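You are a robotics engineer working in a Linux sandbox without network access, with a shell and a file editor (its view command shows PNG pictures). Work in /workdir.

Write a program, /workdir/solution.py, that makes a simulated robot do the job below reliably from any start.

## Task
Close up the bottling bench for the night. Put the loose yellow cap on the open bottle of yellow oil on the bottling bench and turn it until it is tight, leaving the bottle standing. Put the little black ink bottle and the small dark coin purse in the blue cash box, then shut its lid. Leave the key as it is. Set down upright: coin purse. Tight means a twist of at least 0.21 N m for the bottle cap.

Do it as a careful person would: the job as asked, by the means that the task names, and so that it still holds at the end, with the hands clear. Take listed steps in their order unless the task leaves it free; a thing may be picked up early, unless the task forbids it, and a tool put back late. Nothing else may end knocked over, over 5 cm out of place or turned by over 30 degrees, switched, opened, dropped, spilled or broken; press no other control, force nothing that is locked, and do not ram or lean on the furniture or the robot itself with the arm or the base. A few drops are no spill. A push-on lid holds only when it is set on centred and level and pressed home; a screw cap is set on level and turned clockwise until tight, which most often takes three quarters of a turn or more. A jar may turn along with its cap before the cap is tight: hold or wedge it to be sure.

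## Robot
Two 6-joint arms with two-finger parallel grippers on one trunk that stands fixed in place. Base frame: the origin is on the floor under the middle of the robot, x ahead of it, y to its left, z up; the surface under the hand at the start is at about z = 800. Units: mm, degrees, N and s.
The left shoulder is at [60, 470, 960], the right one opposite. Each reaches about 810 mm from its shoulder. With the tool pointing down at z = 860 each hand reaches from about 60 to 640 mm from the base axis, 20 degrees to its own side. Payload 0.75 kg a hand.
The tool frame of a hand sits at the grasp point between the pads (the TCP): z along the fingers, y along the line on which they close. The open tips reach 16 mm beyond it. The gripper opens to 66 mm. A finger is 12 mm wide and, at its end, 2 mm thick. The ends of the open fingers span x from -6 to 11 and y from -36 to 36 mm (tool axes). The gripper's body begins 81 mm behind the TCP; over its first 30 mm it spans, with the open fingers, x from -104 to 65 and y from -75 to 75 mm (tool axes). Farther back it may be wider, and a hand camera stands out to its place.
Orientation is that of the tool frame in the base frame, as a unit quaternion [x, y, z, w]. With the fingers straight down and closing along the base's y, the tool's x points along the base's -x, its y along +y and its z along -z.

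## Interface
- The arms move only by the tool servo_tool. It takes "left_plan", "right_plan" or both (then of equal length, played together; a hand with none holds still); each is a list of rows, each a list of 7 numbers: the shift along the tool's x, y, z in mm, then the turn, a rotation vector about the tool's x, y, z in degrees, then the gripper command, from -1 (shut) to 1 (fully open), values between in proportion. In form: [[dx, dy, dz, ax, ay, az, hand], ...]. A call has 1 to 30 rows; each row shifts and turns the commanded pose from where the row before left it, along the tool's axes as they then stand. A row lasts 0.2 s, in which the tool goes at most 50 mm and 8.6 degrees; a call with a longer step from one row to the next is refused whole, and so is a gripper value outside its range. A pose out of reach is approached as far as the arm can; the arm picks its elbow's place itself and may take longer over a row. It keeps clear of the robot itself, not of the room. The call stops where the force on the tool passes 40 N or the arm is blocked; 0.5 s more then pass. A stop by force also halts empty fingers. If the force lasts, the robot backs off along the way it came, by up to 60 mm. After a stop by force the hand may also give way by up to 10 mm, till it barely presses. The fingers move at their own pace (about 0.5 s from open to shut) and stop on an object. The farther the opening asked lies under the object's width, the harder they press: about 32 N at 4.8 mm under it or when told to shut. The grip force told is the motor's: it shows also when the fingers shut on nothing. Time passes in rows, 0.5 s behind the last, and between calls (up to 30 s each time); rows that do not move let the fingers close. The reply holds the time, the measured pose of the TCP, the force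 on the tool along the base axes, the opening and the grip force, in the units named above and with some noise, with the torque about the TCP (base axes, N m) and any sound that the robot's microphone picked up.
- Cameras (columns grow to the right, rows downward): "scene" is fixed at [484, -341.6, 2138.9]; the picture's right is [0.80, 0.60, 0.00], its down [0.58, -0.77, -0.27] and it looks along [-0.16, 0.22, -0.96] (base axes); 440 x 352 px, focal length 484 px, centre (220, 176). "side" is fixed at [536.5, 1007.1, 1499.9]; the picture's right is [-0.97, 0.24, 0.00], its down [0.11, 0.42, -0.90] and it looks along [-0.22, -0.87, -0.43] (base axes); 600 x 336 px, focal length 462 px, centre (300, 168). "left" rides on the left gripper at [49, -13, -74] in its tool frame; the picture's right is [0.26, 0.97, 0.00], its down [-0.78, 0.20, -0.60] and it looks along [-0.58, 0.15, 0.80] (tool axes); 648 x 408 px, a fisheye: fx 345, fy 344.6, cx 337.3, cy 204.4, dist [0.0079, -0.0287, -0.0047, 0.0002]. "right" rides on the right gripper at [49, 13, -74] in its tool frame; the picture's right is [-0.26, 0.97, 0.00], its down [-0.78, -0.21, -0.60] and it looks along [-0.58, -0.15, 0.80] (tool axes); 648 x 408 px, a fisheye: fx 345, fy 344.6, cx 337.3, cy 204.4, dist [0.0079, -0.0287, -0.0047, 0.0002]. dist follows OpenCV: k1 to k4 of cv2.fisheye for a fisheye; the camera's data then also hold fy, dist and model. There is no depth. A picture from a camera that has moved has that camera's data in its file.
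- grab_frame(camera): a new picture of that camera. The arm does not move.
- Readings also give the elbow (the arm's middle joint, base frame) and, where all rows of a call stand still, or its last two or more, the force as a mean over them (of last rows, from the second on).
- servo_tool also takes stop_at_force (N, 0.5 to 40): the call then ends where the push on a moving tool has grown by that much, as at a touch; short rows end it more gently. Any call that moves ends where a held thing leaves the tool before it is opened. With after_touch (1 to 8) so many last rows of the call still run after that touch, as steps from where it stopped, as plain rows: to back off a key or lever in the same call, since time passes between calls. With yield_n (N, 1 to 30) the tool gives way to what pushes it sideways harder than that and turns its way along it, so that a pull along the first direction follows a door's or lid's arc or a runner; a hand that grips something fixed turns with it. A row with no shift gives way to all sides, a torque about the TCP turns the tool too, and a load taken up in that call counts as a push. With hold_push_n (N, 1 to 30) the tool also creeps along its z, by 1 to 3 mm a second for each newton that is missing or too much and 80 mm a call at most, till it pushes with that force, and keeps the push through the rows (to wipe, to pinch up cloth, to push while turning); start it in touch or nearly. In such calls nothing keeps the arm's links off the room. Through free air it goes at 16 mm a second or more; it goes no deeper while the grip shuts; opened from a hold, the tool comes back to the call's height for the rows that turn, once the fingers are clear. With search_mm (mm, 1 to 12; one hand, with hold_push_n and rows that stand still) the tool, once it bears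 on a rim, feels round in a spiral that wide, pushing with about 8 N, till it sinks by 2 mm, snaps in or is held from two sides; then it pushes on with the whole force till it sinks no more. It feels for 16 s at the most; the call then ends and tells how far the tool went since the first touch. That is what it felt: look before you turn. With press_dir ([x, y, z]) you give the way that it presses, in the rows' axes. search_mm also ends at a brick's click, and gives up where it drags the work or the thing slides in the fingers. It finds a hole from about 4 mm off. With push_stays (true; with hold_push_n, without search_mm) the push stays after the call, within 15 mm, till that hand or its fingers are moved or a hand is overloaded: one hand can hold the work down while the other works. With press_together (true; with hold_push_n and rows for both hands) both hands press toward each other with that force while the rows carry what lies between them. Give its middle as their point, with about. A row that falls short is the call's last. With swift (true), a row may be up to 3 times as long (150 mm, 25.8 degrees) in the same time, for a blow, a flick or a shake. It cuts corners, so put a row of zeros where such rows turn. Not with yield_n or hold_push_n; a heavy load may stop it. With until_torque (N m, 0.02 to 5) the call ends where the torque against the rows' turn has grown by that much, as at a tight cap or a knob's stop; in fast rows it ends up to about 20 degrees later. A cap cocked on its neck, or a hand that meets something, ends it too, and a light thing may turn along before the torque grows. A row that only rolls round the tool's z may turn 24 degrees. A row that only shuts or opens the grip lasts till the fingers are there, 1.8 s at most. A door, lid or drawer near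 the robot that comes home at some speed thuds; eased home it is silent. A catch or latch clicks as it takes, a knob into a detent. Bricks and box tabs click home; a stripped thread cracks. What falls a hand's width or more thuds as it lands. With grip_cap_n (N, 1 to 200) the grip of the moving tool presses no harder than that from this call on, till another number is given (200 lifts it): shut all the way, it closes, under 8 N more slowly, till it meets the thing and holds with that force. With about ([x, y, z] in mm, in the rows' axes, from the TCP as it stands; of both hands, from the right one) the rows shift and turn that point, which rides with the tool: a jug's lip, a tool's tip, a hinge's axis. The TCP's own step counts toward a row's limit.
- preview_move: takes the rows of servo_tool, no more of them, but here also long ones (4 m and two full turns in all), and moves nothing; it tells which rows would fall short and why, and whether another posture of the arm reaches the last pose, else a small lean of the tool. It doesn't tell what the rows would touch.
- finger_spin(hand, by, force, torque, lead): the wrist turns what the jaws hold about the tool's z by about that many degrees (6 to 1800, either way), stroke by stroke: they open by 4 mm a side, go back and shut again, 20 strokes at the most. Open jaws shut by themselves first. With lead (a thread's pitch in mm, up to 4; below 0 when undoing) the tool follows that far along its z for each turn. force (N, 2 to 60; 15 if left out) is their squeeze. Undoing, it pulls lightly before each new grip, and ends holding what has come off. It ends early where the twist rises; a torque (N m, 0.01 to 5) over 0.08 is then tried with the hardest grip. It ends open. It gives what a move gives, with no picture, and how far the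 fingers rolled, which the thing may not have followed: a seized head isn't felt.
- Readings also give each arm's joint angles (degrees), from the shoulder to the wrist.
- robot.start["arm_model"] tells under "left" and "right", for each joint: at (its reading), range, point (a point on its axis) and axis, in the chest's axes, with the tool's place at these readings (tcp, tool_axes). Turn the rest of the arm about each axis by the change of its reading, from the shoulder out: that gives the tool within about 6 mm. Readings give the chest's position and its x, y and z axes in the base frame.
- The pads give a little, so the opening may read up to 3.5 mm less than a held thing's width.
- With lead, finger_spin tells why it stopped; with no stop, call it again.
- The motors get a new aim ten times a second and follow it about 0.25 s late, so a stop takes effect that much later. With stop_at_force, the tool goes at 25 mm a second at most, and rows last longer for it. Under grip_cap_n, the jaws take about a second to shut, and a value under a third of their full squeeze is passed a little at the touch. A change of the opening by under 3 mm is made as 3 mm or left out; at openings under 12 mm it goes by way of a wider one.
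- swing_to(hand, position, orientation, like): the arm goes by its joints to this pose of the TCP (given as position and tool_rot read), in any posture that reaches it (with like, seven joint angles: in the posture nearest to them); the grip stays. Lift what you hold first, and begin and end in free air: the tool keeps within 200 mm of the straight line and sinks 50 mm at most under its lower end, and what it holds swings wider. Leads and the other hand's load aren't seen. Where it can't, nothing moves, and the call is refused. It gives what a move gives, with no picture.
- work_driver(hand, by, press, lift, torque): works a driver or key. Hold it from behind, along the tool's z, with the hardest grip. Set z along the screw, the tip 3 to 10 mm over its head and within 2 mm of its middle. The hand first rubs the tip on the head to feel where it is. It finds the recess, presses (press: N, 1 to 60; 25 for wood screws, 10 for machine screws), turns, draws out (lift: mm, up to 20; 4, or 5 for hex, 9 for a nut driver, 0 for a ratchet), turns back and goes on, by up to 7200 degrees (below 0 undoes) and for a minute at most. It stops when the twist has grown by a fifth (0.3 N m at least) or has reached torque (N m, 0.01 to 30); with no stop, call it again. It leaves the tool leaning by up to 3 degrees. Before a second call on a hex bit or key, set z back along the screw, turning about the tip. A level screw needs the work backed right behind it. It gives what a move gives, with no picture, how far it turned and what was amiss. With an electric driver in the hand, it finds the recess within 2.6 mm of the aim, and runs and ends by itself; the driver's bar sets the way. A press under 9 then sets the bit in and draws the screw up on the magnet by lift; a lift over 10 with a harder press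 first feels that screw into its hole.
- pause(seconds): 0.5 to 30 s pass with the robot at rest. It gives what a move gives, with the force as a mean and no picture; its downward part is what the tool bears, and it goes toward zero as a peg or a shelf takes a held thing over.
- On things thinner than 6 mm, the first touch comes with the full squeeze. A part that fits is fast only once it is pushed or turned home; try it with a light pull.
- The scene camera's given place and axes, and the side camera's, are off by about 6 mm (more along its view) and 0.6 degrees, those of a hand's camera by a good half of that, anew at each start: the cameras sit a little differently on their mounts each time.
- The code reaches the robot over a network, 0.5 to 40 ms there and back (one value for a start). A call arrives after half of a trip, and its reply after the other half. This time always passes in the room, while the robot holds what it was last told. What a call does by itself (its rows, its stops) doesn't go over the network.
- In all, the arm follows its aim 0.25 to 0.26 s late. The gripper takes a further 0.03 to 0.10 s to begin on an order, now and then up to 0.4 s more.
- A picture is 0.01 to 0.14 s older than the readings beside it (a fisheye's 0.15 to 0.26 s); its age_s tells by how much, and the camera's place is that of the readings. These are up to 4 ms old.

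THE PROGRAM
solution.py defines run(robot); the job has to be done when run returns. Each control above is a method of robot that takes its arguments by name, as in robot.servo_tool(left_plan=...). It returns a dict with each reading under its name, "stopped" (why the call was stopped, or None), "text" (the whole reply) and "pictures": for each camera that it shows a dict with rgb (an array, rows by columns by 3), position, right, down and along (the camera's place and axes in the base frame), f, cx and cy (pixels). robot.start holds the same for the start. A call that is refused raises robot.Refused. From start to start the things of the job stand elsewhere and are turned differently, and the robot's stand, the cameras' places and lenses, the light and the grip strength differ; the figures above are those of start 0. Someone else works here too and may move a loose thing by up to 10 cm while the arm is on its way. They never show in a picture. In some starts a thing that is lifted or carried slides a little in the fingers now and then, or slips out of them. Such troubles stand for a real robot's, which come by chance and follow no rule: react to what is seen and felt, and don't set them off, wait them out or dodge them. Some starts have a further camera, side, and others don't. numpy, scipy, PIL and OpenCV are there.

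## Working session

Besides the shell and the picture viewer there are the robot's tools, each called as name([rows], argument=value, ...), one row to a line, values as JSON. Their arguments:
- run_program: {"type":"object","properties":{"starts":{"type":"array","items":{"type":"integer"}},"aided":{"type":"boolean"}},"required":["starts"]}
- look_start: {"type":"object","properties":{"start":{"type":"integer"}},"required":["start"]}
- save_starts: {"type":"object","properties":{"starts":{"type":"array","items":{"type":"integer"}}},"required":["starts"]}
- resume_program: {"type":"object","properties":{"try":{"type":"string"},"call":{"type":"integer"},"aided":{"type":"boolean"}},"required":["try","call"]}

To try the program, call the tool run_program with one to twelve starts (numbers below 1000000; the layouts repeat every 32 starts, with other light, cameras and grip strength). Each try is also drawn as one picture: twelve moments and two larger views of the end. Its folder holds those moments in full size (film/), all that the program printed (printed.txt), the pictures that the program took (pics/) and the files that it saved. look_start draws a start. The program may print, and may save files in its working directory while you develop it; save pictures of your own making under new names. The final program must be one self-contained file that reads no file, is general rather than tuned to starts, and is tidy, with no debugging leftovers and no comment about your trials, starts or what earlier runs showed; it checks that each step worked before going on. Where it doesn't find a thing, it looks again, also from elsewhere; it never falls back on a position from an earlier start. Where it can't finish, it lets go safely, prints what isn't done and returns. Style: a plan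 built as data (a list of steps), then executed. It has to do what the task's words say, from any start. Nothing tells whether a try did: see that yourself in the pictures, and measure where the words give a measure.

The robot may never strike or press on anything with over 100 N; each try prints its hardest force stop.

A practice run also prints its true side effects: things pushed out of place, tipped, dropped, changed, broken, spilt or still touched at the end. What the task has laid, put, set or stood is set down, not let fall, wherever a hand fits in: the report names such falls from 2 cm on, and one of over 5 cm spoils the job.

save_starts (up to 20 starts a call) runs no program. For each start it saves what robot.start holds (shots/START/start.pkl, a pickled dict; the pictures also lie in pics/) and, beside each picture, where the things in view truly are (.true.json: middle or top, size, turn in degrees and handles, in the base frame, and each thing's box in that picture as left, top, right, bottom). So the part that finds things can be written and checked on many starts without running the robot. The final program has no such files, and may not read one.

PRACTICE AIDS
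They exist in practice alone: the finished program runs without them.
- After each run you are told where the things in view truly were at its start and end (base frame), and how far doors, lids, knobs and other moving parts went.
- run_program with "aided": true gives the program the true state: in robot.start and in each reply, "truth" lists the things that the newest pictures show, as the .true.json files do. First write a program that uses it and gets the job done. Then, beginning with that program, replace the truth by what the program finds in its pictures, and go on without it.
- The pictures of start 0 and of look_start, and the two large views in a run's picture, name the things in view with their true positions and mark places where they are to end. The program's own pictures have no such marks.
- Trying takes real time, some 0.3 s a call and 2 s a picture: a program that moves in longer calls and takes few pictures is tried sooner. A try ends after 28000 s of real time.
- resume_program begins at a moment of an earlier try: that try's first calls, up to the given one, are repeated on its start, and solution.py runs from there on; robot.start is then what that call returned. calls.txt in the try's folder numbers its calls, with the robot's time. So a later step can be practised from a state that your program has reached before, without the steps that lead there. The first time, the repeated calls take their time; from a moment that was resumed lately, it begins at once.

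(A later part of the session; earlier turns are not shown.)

resume_program(try="005_start14", call=74, aided=true)

```text
start 14: the program ran to its end; ended at 163 s after 30 calls; force stops 0; side effects: oil/cap is still touched; picture: runs/006_start14/film.png
truly, at the start (base frame, mm): oil bottle middle [378.0, -183.0, 912.0], turned -94.0 degrees; coin purse middle [307.0, 230.0, 832.0], turned -96.0 degrees; cash box top [416.0, 22.0, 804.0], turned 172.0 degrees; ink bottle middle [500.0, 230.0, 824.0], turned -90.0 degrees; cash box lid middle [405.0, -64.0, 945.0], turned to 76.0 degrees (shut 0.0, open 105.0); cash box key middle [424.0, 110.0, 830.0], turned to 90.0 degrees (shut 0.0, open 90.0); cash box middle [416.0, 21.0, 829.0], turned 172.0 degrees; lid middle [500.0, 230.0, 845.0], turned -90.0 degrees; bottle cap middle [420.0, -300.0, 807.0], turned -90.0 degrees
truly, at the end (base frame, mm): oil bottle middle [384.0, -180.0, 913.0], turned -147.0 degrees; coin purse middle [307.0, 230.0, 832.0], turned -96.0 degrees; cash box top [416.0, 22.0, 804.0], turned 172.0 degrees; ink bottle middle [500.0, 230.0, 824.0], turned -90.0 degrees; cash box lid middle [405.0, -64.0, 945.0], turned to 76.0 degrees (shut 0.0, open 105.0); bottle cap middle [382.0, -184.0, 1024.0], turned 178.0 degrees; cash box middle [416.0, 21.0, 829.0], turned 172.0 degrees; index card middle [620.0, -130.0, 800.0], turned -81.0 degrees; plus key middle [592.0, -6.0, 817.0], slid to -0.0 (shut 0.0, open 2.0); cash box key middle [424.0, 110.0, 830.0], turned to 90.0 degrees (shut 0.0, open 90.0); equals key middle [592.0, 18.0, 817.0], slid to -0.0 (shut 0.0, open 2.0); minus key middle [615.0, -6.0, 817.0], slid to -0.0 (shut 0.0, open 2.0);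 sponge middle [630.0, -350.0, 816.0]; 0 key middle [592.0, 42.0, 817.0], slid to -0.0 (shut 0.0, open 2.0); 3 key middle [615.0, 18.0, 817.0], slid to -0.0 (shut 0.0, open 2.0); times key middle [639.0, -6.0, 817.0], slid to -0.0 (shut 0.0, open 2.0)
truly, parts that move: cash box lid turns from 0 (shut) to 105 (open) degrees: 76 at the start, 76 to 76 on the way, 76 at the end; cash box key turns from 0 (shut) to 90 (open) degrees: 90 at the start, 90 to 90 on the way, 90 at the end; ink pad lid turns from 0 (shut) to 150 (open) degrees: -0 at the start, -0 to -0 on the way, -0 at the end; plus key slides from 0 (shut) to 2 (open) mm: -0 at the start, -0 to -0 on the way, -0 at the end; kettle switch turns from 0 (shut) to 14 (open) degrees: 0 at the start, 0 to 0 on the way, 0 at the end; minus key slides from 0 (shut) to 2 (open) mm: -0 at the start, -0 to -0 on the way, -0 at the end; equals key slides from 0 (shut) to 2 (open) mm: -0 at the start, -0 to -0 on the way, -0 at the end; times key slides from 0 (shut) to 2 (open) mm: -0 at the start, -0 to -0 on the way, -0 at the end
```

```bash
cd /workdir && ls -la . parts runs && cat runs/006_start14/log.txt && cat runs/006_start14/printed.txt | tail -20
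```

```text
.:
total 140
drwxr-xr-x  8 agent agent  4096 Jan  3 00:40 .
drwxr-xr-x 22 root  root   4096 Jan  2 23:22 ..
-rw-r--r--  1 agent agent  1491 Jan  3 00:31 colors.py
-rw-r--r--  1 agent agent  3245 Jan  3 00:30 fitfinger.py
-rw-r--r--  1 agent agent  1615 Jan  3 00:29 fitk.py
-rw-r--r--  1 agent agent   868 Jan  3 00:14 lst.py
-rw-r--r--  1 agent agent   295 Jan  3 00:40 mkres.py
-rw-r--r--  1 agent agent   839 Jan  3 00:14 mont.py
-rw-r--r--  1 agent agent  4646 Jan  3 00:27 o14.txt
-rw-r--r--  1 agent agent  4724 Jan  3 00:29 o15.txt
drwxr-xr-x  2 agent agent  4096 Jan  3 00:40 parts
drwxr-xr-x  2 agent agent  4096 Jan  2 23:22 pics
drwxr-xr-x  8 agent agent  4096 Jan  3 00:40 runs
drwxr-xr-x 40 agent agent  4096 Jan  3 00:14 shots
-rw-r--r--  1 agent agent   298 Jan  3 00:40 showlog.py
-rw-r--r--  1 agent agent 39925 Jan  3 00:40 solution.py
drwxr-xr-x  3 agent agent  4096 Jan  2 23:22 start0
-rw-r--r--  1 agent agent  1581 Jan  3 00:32 tcal.py
-rw-r--r--  1 agent agent  2010 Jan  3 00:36 tdims.py
-rw-r--r--  1 agent agent  1017 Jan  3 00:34 tshape.py
drwxr-xr-x  2 agent agent  4096 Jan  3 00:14 v
-rw-r--r--  1 agent agent   936 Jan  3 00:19 vis0.py
-rw-r--r--  1 agent agent  5456 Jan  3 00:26 vis1.py

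parts:
total 76
drwxr-xr-x 2 agent agent  4096 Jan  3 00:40 .
drwxr-xr-x 8 agent agent  4096 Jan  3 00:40 ..
-rw-r--r-- 1 agent agent  2778 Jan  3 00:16 base0.py
-rw-r--r-- 1 agent agent  1205 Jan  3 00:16 exp1.py
-rw-r--r-- 1 agent agent  2480 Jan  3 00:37 exp2.py
-rw-r--r-- 1 agent agent  1123 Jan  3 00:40 exp3.py
-rw-r--r-- 1 agent agent  1702 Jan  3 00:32 p0_head.py
-rw-r--r-- 1 agent agent  4964 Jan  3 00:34 p1_kin.py
-rw-r--r-- 1 agent agent  7636 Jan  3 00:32 p2_view.py
-rw-r--r-- 1 agent agent 10090 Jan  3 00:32 p3_map.py
-rw-r--r-- 1 agent agent  4730 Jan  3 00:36 p4a.py
-rw-r--r-- 1 agent agent  2734 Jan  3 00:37 p5x.py
-rw-r--r-- 1 agent agent  6946 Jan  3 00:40 res.py

runs:
total 32
drwxr-xr-x 8 agent agent 4096 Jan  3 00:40 .
drwxr-xr-x 8 agent agent 4096 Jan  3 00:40 ..
drwxr-xr-x 4 agent agent 4096 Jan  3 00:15 003_start0
drwxr-xr-x 4 agent agent 4096 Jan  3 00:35 004_start14
drwxr-xr-x 4 agent agent 4096 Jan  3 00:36 004_start15
drwxr-xr-x 4 agent agent 4096 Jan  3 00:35 004_start3
drwxr-xr-x 4 agent agent 4096 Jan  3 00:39 005_start14
drwxr-xr-x 4 agent agent 4096 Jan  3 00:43 006_start14
  settle [  0.74   0.25 -16.37]
  settle [-1.11 -0.42 -3.35]
  settle [-0.62 -0.62 -0.05]
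  settle [0.17 0.06 3.02]
  settle [1.47 1.37 2.8 ]
  settle [ 0.18 -1.02  2.65]
  settle [ 0.38 -0.62  1.44]
  settle [-0.72 -0.32 -1.66]
above 141.9 p [ 378.61 -178.18 1050.76] z [  0.01   0.04 -57.3 ] yaw 179.94 F [3.6, 3.5, 3.7] T [-0.24, 0.18, -0.03] w 29.5 24.3 []
      ([378.0, -184.0, 1040.0], 128.0, 0, {}) ([378.0, -183.0, 912.0], -94.0, 0, {})
down 143.0 p [ 379.12 -177.78 1049.55] z [  0.24   0.16 -57.3 ] yaw 179.93 F [6.1, 6.2, 6.2] T [-0.27, 0.21, 0.01] w 29.5 23.8 []
      ([379.0, -183.0, 1039.0], 128.0, 1, {}) ([378.0, -183.0, 912.0], -94.0, 0, {})
down 144.2 p [ 379.13 -177.76 1045.96] z [  0.13   0.16 -57.3 ] yaw 179.91 F [6.6, 6.5, 6.9] T [-0.26, 0.16, -0.01] w 29.5 24.5 []
      ([379.0, -183.0, 1035.0], 128.0, 0, {}) ([378.0, -183.0, 912.0], -94.0, 0, {})
down 145.3 p [ 379.45 -178.25 1042.65] z [  0.13   0.04 -57.3 ] yaw 179.78 F [7.8, 7.8, 7.3] T [-0.23, 0.22, -0.03] w 29.5 23.8 []
      ([379.0, -184.0, 1032.0], 128.0, 0, {}) ([378.0, -183.0, 912.0], -94.0, 0, {})
down 146.4 p [ 379.56 -178.24 1042.74] z [  0.48   0.38 -57.3 ] yaw 179.77 F [9.6, 9.3, 13.5] T [-0.32, 0.36, -0.04] w 29.5 24.1 []
      ([379.0, -184.0, 1032.0], 128.0, 1, {}) ([378.0, -183.0, 912.0], -94.0, 0, {})
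down 147.5 p [ 379.56 -178.14 1042.73] z [  0.82   0.6  -57.29] yaw 179.75 F [10.5, 9.0, 15.7] T [-0.31, 0.39, -0.01] w 29.5 24.5 []
      ([379.0, -183.0, 1032.0], 128.0, 1, {}) ([378.0, -183.0, 912.0], -94.0, 0, {})
push 149.7 p [ 379.67 -178.14 1042.62] z [  0.94   0.72 -57.29] yaw 179.75 F [3.0, 3.6, 8.9] T [0.1, -0.02, -0.01] w 29.5 23.9 []
      ([379.0, -183.0, 1032.0], 128.0, 1, {}) ([378.0, -183.0, 912.0], -94.0, 0, {})
turn 151.1 p [ 379.17 -176.8  1041.65] z [  1.     1.39 -57.27] yaw 148.58 F [8.8, 8.4, 16.7] T [0.02, 0.35, 0.07] w 29.5 23.4 []
      ([380.0, -180.0, 1031.0], 97.0, 4, {}) ([377.0, -177.0, 912.0], -108.0, 1, {})
turn 152.4 p [ 377.72 -176.26 1041.48] z [  0.8    1.48 -57.28] yaw 117.05 F [2.8, 4.0, 13.0] T [-0.14, 0.32, 0.07] w 29.5 23.9 []
      ([380.0, -179.0, 1031.0], 66.0, 6, {}) ([378.0, -175.0, 912.0], -119.0, 1, {})
turn 153.8 p [ 379.17 -176.77 1039.85] z [  1.11   1.57 -57.27] yaw 85.05 F [8.0, 6.8, 18.8] T [0.09, 0.44, 0.12] w 29.5 24.1 []
      ([382.0, -179.0, 1030.0], 34.0, 11, {}) ([383.0, -175.0, 912.0], -141.0, 0, {})
turn 155.1 p [ 380.02 -176.74 1035.22] z [  1.44   1.62 -57.26] yaw 52.6 F [8.5, 9.3, 19.3] T [-0.21, 0.31, 0.08] w 29.5 24.2 []
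      ([385.0, -179.0, 1025.0], 2.0, 8, {}) ([384.0, -177.0, 912.0], -141.0, 1, {})
turn 156.4 p [ 379.47 -176.69 1035.33] z [  1.29   1.61 -57.26] yaw 20.63 F [5.3, 7.5, 18.2] T [-0.26, 0.14, 0.08] w 29.5 23.9 []
      ([385.0, -181.0, 1025.0], -30.0, 7, {}) ([384.0, -178.0, 913.0], -142.0, 2, {})
turn 157.8 p [ 378.15 -176.51 1035.27] z [  1.06   1.72 -57.26] yaw -11.22 F [-2.3, -0.3, 13.4] T [-0.12, 0.13, 0.06] w 29.5 24.5 []
      ([384.0, -182.0, 1025.0], -62.0, 6, {}) ([384.0, -178.0, 913.0], -142.0, 2, {})
turn 159.1 p [ 378.58 -175.15 1035.16] z [  1.33   2.11 -57.25] yaw -43.24 F [4.4, 6.1, 18.7] T [0.15, 0.31, 0.08] w 29.5 24.3 []
      ([384.0, -182.0, 1025.0], -94.0, 5, {}) ([384.0, -178.0, 913.0], -144.0, 2, {})
turn 160.4 p [ 378.64 -175.   1035.27] z [  1.32   2.17 -57.24] yaw -75.07 F [1.8, 4.2, 15.4] T [0.09, 0.2, 0.09] w 29.5 24.2 []
      ([383.0, -183.0, 1025.0], -126.0, 3, {}) ([384.0, -179.0, 913.0], -144.0, 2, {})
turn 161.8 p [ 380.02 -175.78 1034.75] z [  1.48   2.04 -57.24] yaw -107.54 F [6.5, 5.6, 19.5] T [0.07, 0.39, 0.01] w 29.5 23.7 []
      ([382.0, -184.0, 1024.0], -158.0, 2, {}) ([384.0, -180.0, 913.0], -146.0, 2, {})
turn 163.1 p [ 380.47 -176.5  1034.34] z [  1.55   1.92 -57.25] yaw -131.52 F [-0.1, 0.8, 11.1] T [0.24, -0.15, 0.09] w 29.5 24.5 ['right hand out of reach, approached as far as the arm can: row 4 (row 4: joint 6 at its end (1 is at the shoulder); short by 0.0 mm and 8.0 degrees)']
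      ([382.0, -184.0, 1024.0], 178.0, 2, {}) ([384.0, -180.0, 913.0], -147.0, 2, {})
```

```bash
cd /workdir && cat parts/p0_head.py parts/p1_kin.py parts/p2_view.py
```

```text
"""Close up the bottling bench: cap the oil bottle, stow the ink and the purse, shut the cash box.

Units are mm, degrees, N and N m, in the robot's base frame. The arms' readings are a few mm and
degrees off, so each arm first calibrates itself on the bench's wood grain. Things are then found by
fitting their outlines, moves are checked against a model of the bench, and every step is verified.
"""
import itertools
from collections import namedtuple

import cv2
import numpy as np
from scipy.sparse.csgraph import dijkstra
from scipy.spatial.transform import Rotation

BENCH_Z = 800.0
UP = np.array([0.0, 0.0, 1.0])


class Failed(Exception):
    """A step did not work; the message says what was seen or felt."""


# ---------------------------------------------------------------- geometry

def rot(vector):
    """Rotation matrix of a rotation vector."""
    return cv2.Rodrigues(np.radians(np.asarray(vector, float)))[0]


def rotvec(matrix):
    return Rotation.from_matrix(matrix).as_rotvec(degrees=True)


def norm(vectors):
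    return np.linalg.norm(vectors, axis=-1)


def wrap(angle, period=360.0):
    return (angle + period / 2) % period - period / 2


def bearing(vector):
    return np.degrees(np.arctan2(vector[1], vector[0]))


def towards(angle):
    """Level unit vector with this bearing."""
    return np.array([np.cos(np.radians(angle)), np.sin(np.radians(angle)), 0.0])


def tilt(matrix):
    """Angle between a frame's z and the vertical."""
    return np.degrees(np.arccos(np.clip(matrix[2, 2], -1, 1)))


def lattice(xs, ys, zs):
    return np.array(list(itertools.product(xs, ys, zs)), float)


def blur(image, sigma):
    return cv2.GaussianBlur(image, (0, 0), sigma)


# ---------------------------------------------------------------- kinematics

class Chain:
    """One arm's kinematics, and the errors that part its readings from the truth."""

    JOINTS = [0, 1, 3, 4, 5, 6]
    # Errors: six joint offsets, sag of shoulder and elbow, shift of the base, shift and turn of the camera.
    OFFSET, SAG, BASE, MOUNT = slice(0, 6), slice(6, 8), slice(8, 11), slice(11, 17)
    SPREAD = np.array([1.5, 1.0, 1.5, 4.0, 3.0, 3.0, 0.5, 0.7, 3.0, 3.0, 3.0, 3.0, 3.0, 3.0, 0.4, 0.4, 0.4])

    def __init__(self, start, side):
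        model = start["arm_model"][side]
        chest, axes = np.array(start["chest position"]), np.array(start["chest axes"])
        self.limits = np.array(model["range"])[self.JOINTS]
        self.points = chest + np.array(model["point"])[self.JOINTS] @ axes
        self.axes = np.array(model["axis"])[self.JOINTS] @ axes
        self.tcp = chest + np.array(model["tcp"]) @ axes
        self.tool = rot(rotvec((np.array(model["tool_axes"]) @ axes).T))
        self.tcp, self.tool, self.axes, self.points = self.forward(-np.array(model["at"])[self.JOINTS])
        self.shoulder = self.points[1]
        upper, fore = self.points[2] - self.points[1], self.points[4] - self.points[2]
        self.lengths = norm(upper), norm(fore), norm(self.tcp - self.points[4])
        self.pitches = np.arctan2(upper[0], upper[2]), np.arctan2(fore[0], fore[2])
        self.signs = np.sign(self.axes[range(6), [2, 1, 1, 2, 1, 2]])
        self.error = np.zeros(len(self.SPREAD))

    def forward(self, joints):
        """Tool position and axes, and each joint's axis and point."""
        turn, shift, axes, points = np.eye(3), np.zeros(3), [], []
        for axis, point, angle in zip(self.axes, self.points, joints):
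            axes.append(turn @ axis)
            points.append(turn @ point + shift)
            step = rot(axes[-1] * angle)
            turn, shift = step @ turn, step @ (shift - points[-1]) + points[-1]
        return turn @ self.tcp + shift, turn @ self.tool, np.array(axes), np.array(points)

    def inverse(self, position, axes):
        """Elbow-up joint angles, the elbow's place, and the reach left over (negative if out of reach)."""
        upper, fore, hand = self.lengths
        wrist = position - hand * axes[:, 2] - self.shoulder
        spare = upper + fore - norm(wrist)
        span = np.clip(norm(wrist), 50.0, upper + fore - 0.01)
        heading, pitch = np.arctan2(wrist[1], wrist[0]), np.arctan2(norm(wrist[:2]), wrist[2])
        rise = pitch - np.arccos((upper ** 2 + span ** 2 - fore ** 2) / (2 * upper * span))
        fall = pitch + np.arccos((fore ** 2 + span ** 2 - upper ** 2) / (2 * fore * span))
        forearm = rot([0, 0, np.degrees(heading)]) @ rot([0, np.degrees(fall - self.pitches[1]), 0])
        rest = forearm.T @ axes @ self.tool.T
        joints = [heading, rise - self.pitches[0], fall - self.pitches[1] - rise + self.pitches[0],
                  np.arctan2(rest[1, 2], rest[0, 2]), np.arccos(np.clip(rest[2, 2], -1, 1)),
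                  np.arctan2(rest[2, 1], -rest[2, 0])]
        elbow = self.shoulder + upper * (np.sin(rise) * towards(np.degrees(heading)) + np.cos(rise) * UP)
        return np.degrees(joints) * self.signs, elbow, spare

    def loads(self, joints):
        """Measures of the arm's own weight about the shoulder and the elbow."""
        points = self.forward(joints)[3]
        out = norm(points[:, :2] - self.shoulder[:2]) / 1000
        out[2] *= np.sign((points[2] - self.shoulder)[:2] @ (points[4] - self.shoulder)[:2])
        weights = np.array([1.0, 1.0, 1.0, 1.5])
        return np.array([weights @ out[2:], weights @ (out[2:] - out[2])])

    def offsets(self, joints):
        offsets = self.error[self.OFFSET].copy()
        offsets[1:3] += self.error[self.SAG] * self.loads(joints)
        return offsets

    def true_tool(self, joints):
        """Where the tool is when the motors read these angles."""
        position, axes = self.forward(joints + self.offsets(joints))[:2]
        return position + self.error[self.BASE], axes

    def motor_angles(self, position, axes):
        """What the motors read when the tool truly is at this pose."""
        joints = self.inverse(position - self.error[self.BASE], axes)[0]
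        return joints - self.offsets(joints)

    def camera(self, view):
        """Modelled place and axes of the hand's camera, and their derivative by the errors."""
        position, tool, axes, points = self.forward(view.joints + self.offsets(view.joints))
        mount = self.error[self.MOUNT]
        place = position + tool @ (view.mount[0] + mount[:3])
        by_joint = np.vstack([np.radians(np.cross(axes, place - points)).T, axes.T])
        slope = np.hstack([by_joint, by_joint[:, 1:3] * self.loads(view.joints), np.eye(6, 3),
                           np.kron(np.eye(2), tool)])
        return place + self.error[self.BASE], tool @ rot(mount[3:]) @ view.mount[1], slope


# ---------------------------------------------------------------- pictures

# One finger in the tool frame, y counted from its pad: the three edges that the camera sees against
# the room, and two convex parts that hold all of it.
FINGER_EDGES = [((8.45, 4.2, 14.3), (13.8, 15.1, -11.7), 10), ((0.6, 0.0, 16.3), (6.0, 0.0, 16.3), 5),
                ((-14.45, 3.6, -19.7), (-2.1, 0.15, 14.3), 10)]
FINGER_PARTS = [np.vstack([lattice([-2, 8.5], [-0.3, 4], [16.6]), lattice([-21, 19], [3, 25], [-36])]),
                np.vstack([lattice([-17, 17], [2, 22], [-24]), lattice([-24, 24], [2, 36], [-42, -66])])]


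class View:
    """A picture with its camera, and its colours relative to the bench's wood."""

    def __init__(self, picture):
        self.place = np.array(picture["position"], float)
        self.axes = rot(rotvec(np.column_stack([picture["right"], picture["down"], picture["along"]])))
        self.focal = np.array([picture["f"], picture.get("fy", picture["f"])])
        self.centre = np.array([picture["cx"], picture["cy"]])
        self.fisheye = np.r_[1.0, picture["dist"]] if picture.get("model") == "fisheye" else None
        self.rgb = np.asarray(picture["rgb"], np.float32)
        self.free = np.ones(self.rgb.shape[:2], np.uint8)
        self.chain = self.joints = self.mount = self.opening = None
        self.texture = self.covered = self.flattened_at = None

        level = np.log(blur(self.rgb, 0.7) + 6)
        tones = np.dstack([level[..., 0] - level[..., 1], level[..., 2] - level[..., 1], level[..., 1]])
        woody = (abs(tones[..., 0] - 0.16) < 0.19) & (abs(tones[..., 1] + 0.31) < 0.19) & (tones[..., 2] > 4.4)
        wood = np.median(tones[woody], axis=0) if woody.mean() > 0.02 else np.float32([0.1, -0.26, 5.2])
        self.red, self.blue, self.bright = np.moveaxis(tones - wood, 2, 0)

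    def ride_on(self, chain, joints, position, axes, opening):
        """Note the hand that carries the camera, from its readings, and mask its fingers."""
        self.chain, self.joints, self.opening = chain, joints, opening
        self.mount = (self.place - position) @ axes, axes.T @ self.axes
        for part, side in itertools.product(FINGER_PARTS, (-1, 1)):
            self.hide(position + ((part + [0, opening / 2, 0]) * [1, side, 1]) @ axes.T)

    def project(self, points):
        seen = (points - self.place) @ self.axes
        if self.fisheye is None:
            return seen[..., :2] / np.maximum(seen[..., 2:], 1.0) * self.focal + self.centre
        radius = np.hypot(seen[..., 0], seen[..., 1]) + 1e-9
        angle = np.minimum(np.arctan2(radius, seen[..., 2]), 1.45)
        bent = angle * np.polyval(self.fisheye[::-1], angle * angle)
        return seen[..., :2] * (bent / radius)[..., None] * self.focal + self.centre

    def point_at(self, pixel, height):
        """Where a pixel's ray meets a level plane; None if it does not go down."""
        flat = (np.asarray(pixel) - self.centre) / self.focal
        if self.fisheye is not None:
            angle = bent = norm(flat) + 1e-9
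            for _ in range(6):
                angle = min(bent / np.polyval(self.fisheye[::-1], angle * angle), 1.45)
            flat = flat * np.tan(angle) / bent
        ray = self.axes @ np.r_[flat, 1.0]
        return self.place + ray * (height - self.place[2]) / ray[2] if ray[2] < -0.1 else None

    def hull(self, points):
        """Indices, in order, of the points that outline a convex body."""
        rays = points - self.place
        ahead = rays.mean(0) / norm(rays.mean(0))
        right = np.cross(self.axes[:, 1], ahead)
        flat = rays @ np.column_stack([right, np.cross(ahead, right)]) / np.maximum(rays @ ahead, 1.0)[:, None]
        return cv2.convexHull(np.float32(flat * 1000), returnPoints=False).ravel()

    def polygon(self, points):
        """Outline of a convex body, in pixels."""
        corners = points[self.hull(points)]
        dense = np.linspace(corners, np.roll(corners, -1, axis=0), 8, endpoint=False, axis=1)
        return np.float32(np.clip(self.project(dense.reshape(-1, 3)), -4000, 4000))

    def silhouette(self, parts):
        mask = np.zeros_like(self.free)
        for part in parts:
            cv2.fillPoly(mask, [np.int32(self.polygon(part) * 16)], 1, shift=4)
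        return mask

    def hide(self, part):
        """Leave out the pixels behind a convex body, with a margin."""
        self.free = self.free * (1 - cv2.dilate(self.silhouette([part]), np.ones((9, 9), np.uint8)))

    def is_free(self, pixels):
        return cv2.remap(self.free, np.float32(pixels)[None], None, cv2.INTER_NEAREST)[0] > 0


def find_edges(image, pixels, normals, reach):
    """Along each normal, the offset and size of the image's steepest rise."""
    steps = np.arange(-reach - 1.5, reach + 1.6, 0.5)
    spots = np.float32(pixels[:, None] + normals[:, None] * steps[:, None])
    values = cv2.remap(image, spots, None, cv2.INTER_LINEAR, borderMode=cv2.BORDER_REPLICATE)
    rise = cv2.GaussianBlur(values[:, 4:] - values[:, :-4], (5, 1), 1)
    best = rise[:, 1:-1].argmax(1) + 1
    before, peak, after = (rise[np.arange(len(best)), best + k] for k in (-1, 0, 1))
    fine = np.clip((before - after) / np.minimum(2 * (before - 2 * peak + after), -1e-9), -1, 1)
    return steps[2:-2][best] + 0.5 * fine, peak


def edge_normals(view, points, tangents):
    """Pixels of outline points, and the outline's outward normals there."""
    pixels = view.project(points)
    along = view.project(points + 0.1 * tangents / norm(tangents)[:, None]) - pixels
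    return pixels, along[:, ::-1] * [1, -1] / (norm(along)[:, None] + 1e-12)


def robust_fit(misfit, values, spread, scale, rounds=3):
    """Gauss-Newton on a misfit in pixels, with outliers played down and the values held near zero."""
    for _ in range(rounds):
        errors = misfit(values)
        slope = np.array([misfit(values + step) - errors for step in np.eye(len(values)) * 0.01]).T / 0.01
        weights = 1 / (1 + (errors / scale) ** 2) ** 2 / (0.25 + 0.1 * scale ** 2)
        certainty = slope.T @ (slope * weights[:, None])
        values = values - np.linalg.solve(certainty + np.diag(spread ** -2.0),
                                          slope.T @ (errors * weights) + values / spread ** 2)
    return values, certainty


def fit_mount(views):
    """Shift and turn of a hand's camera on its mount, from the open fingers' edges, with their certainty."""
    view = views[0]
    saved = view.place, view.axes
    image = np.mean([each.rgb.max(2) for each in views], axis=0, dtype=np.float32)
    points, tangents = [], []
    for (first, last, count), side in itertools.product(FINGER_EDGES, (-1, 1)):
        points += list((np.linspace(first, last, count) + [0, view.opening / 2, 0]) * [1, side, 1])
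        tangents += [np.subtract(last, first) * [side, 1, side]] * count
    points, tangents = np.array(points), np.array(tangents)

    def seen_with(mount):
        view.place, view.axes = view.mount[0] + mount[:3], rot(mount[3:]) @ view.mount[1]
        return view.project(points)

    mount = np.zeros(6)
    for reach in (30, 20, 10, 5, 3):
        seen_with(mount)
        pixels, normals = edge_normals(view, points, tangents)
        found = pixels + normals * find_edges(image, pixels, normals, reach)[0][:, None]
        mount, certainty = robust_fit(lambda guess: ((seen_with(guess) - found) * normals).sum(1), mount,
                                      Chain.SPREAD[Chain.MOUNT], reach / 2)
    view.place, view.axes = saved
    return mount, np.linalg.inv(np.linalg.inv(certainty + 1e-4 * np.eye(6)) + np.diag([0.15] * 3 + [0.01] * 3))
```

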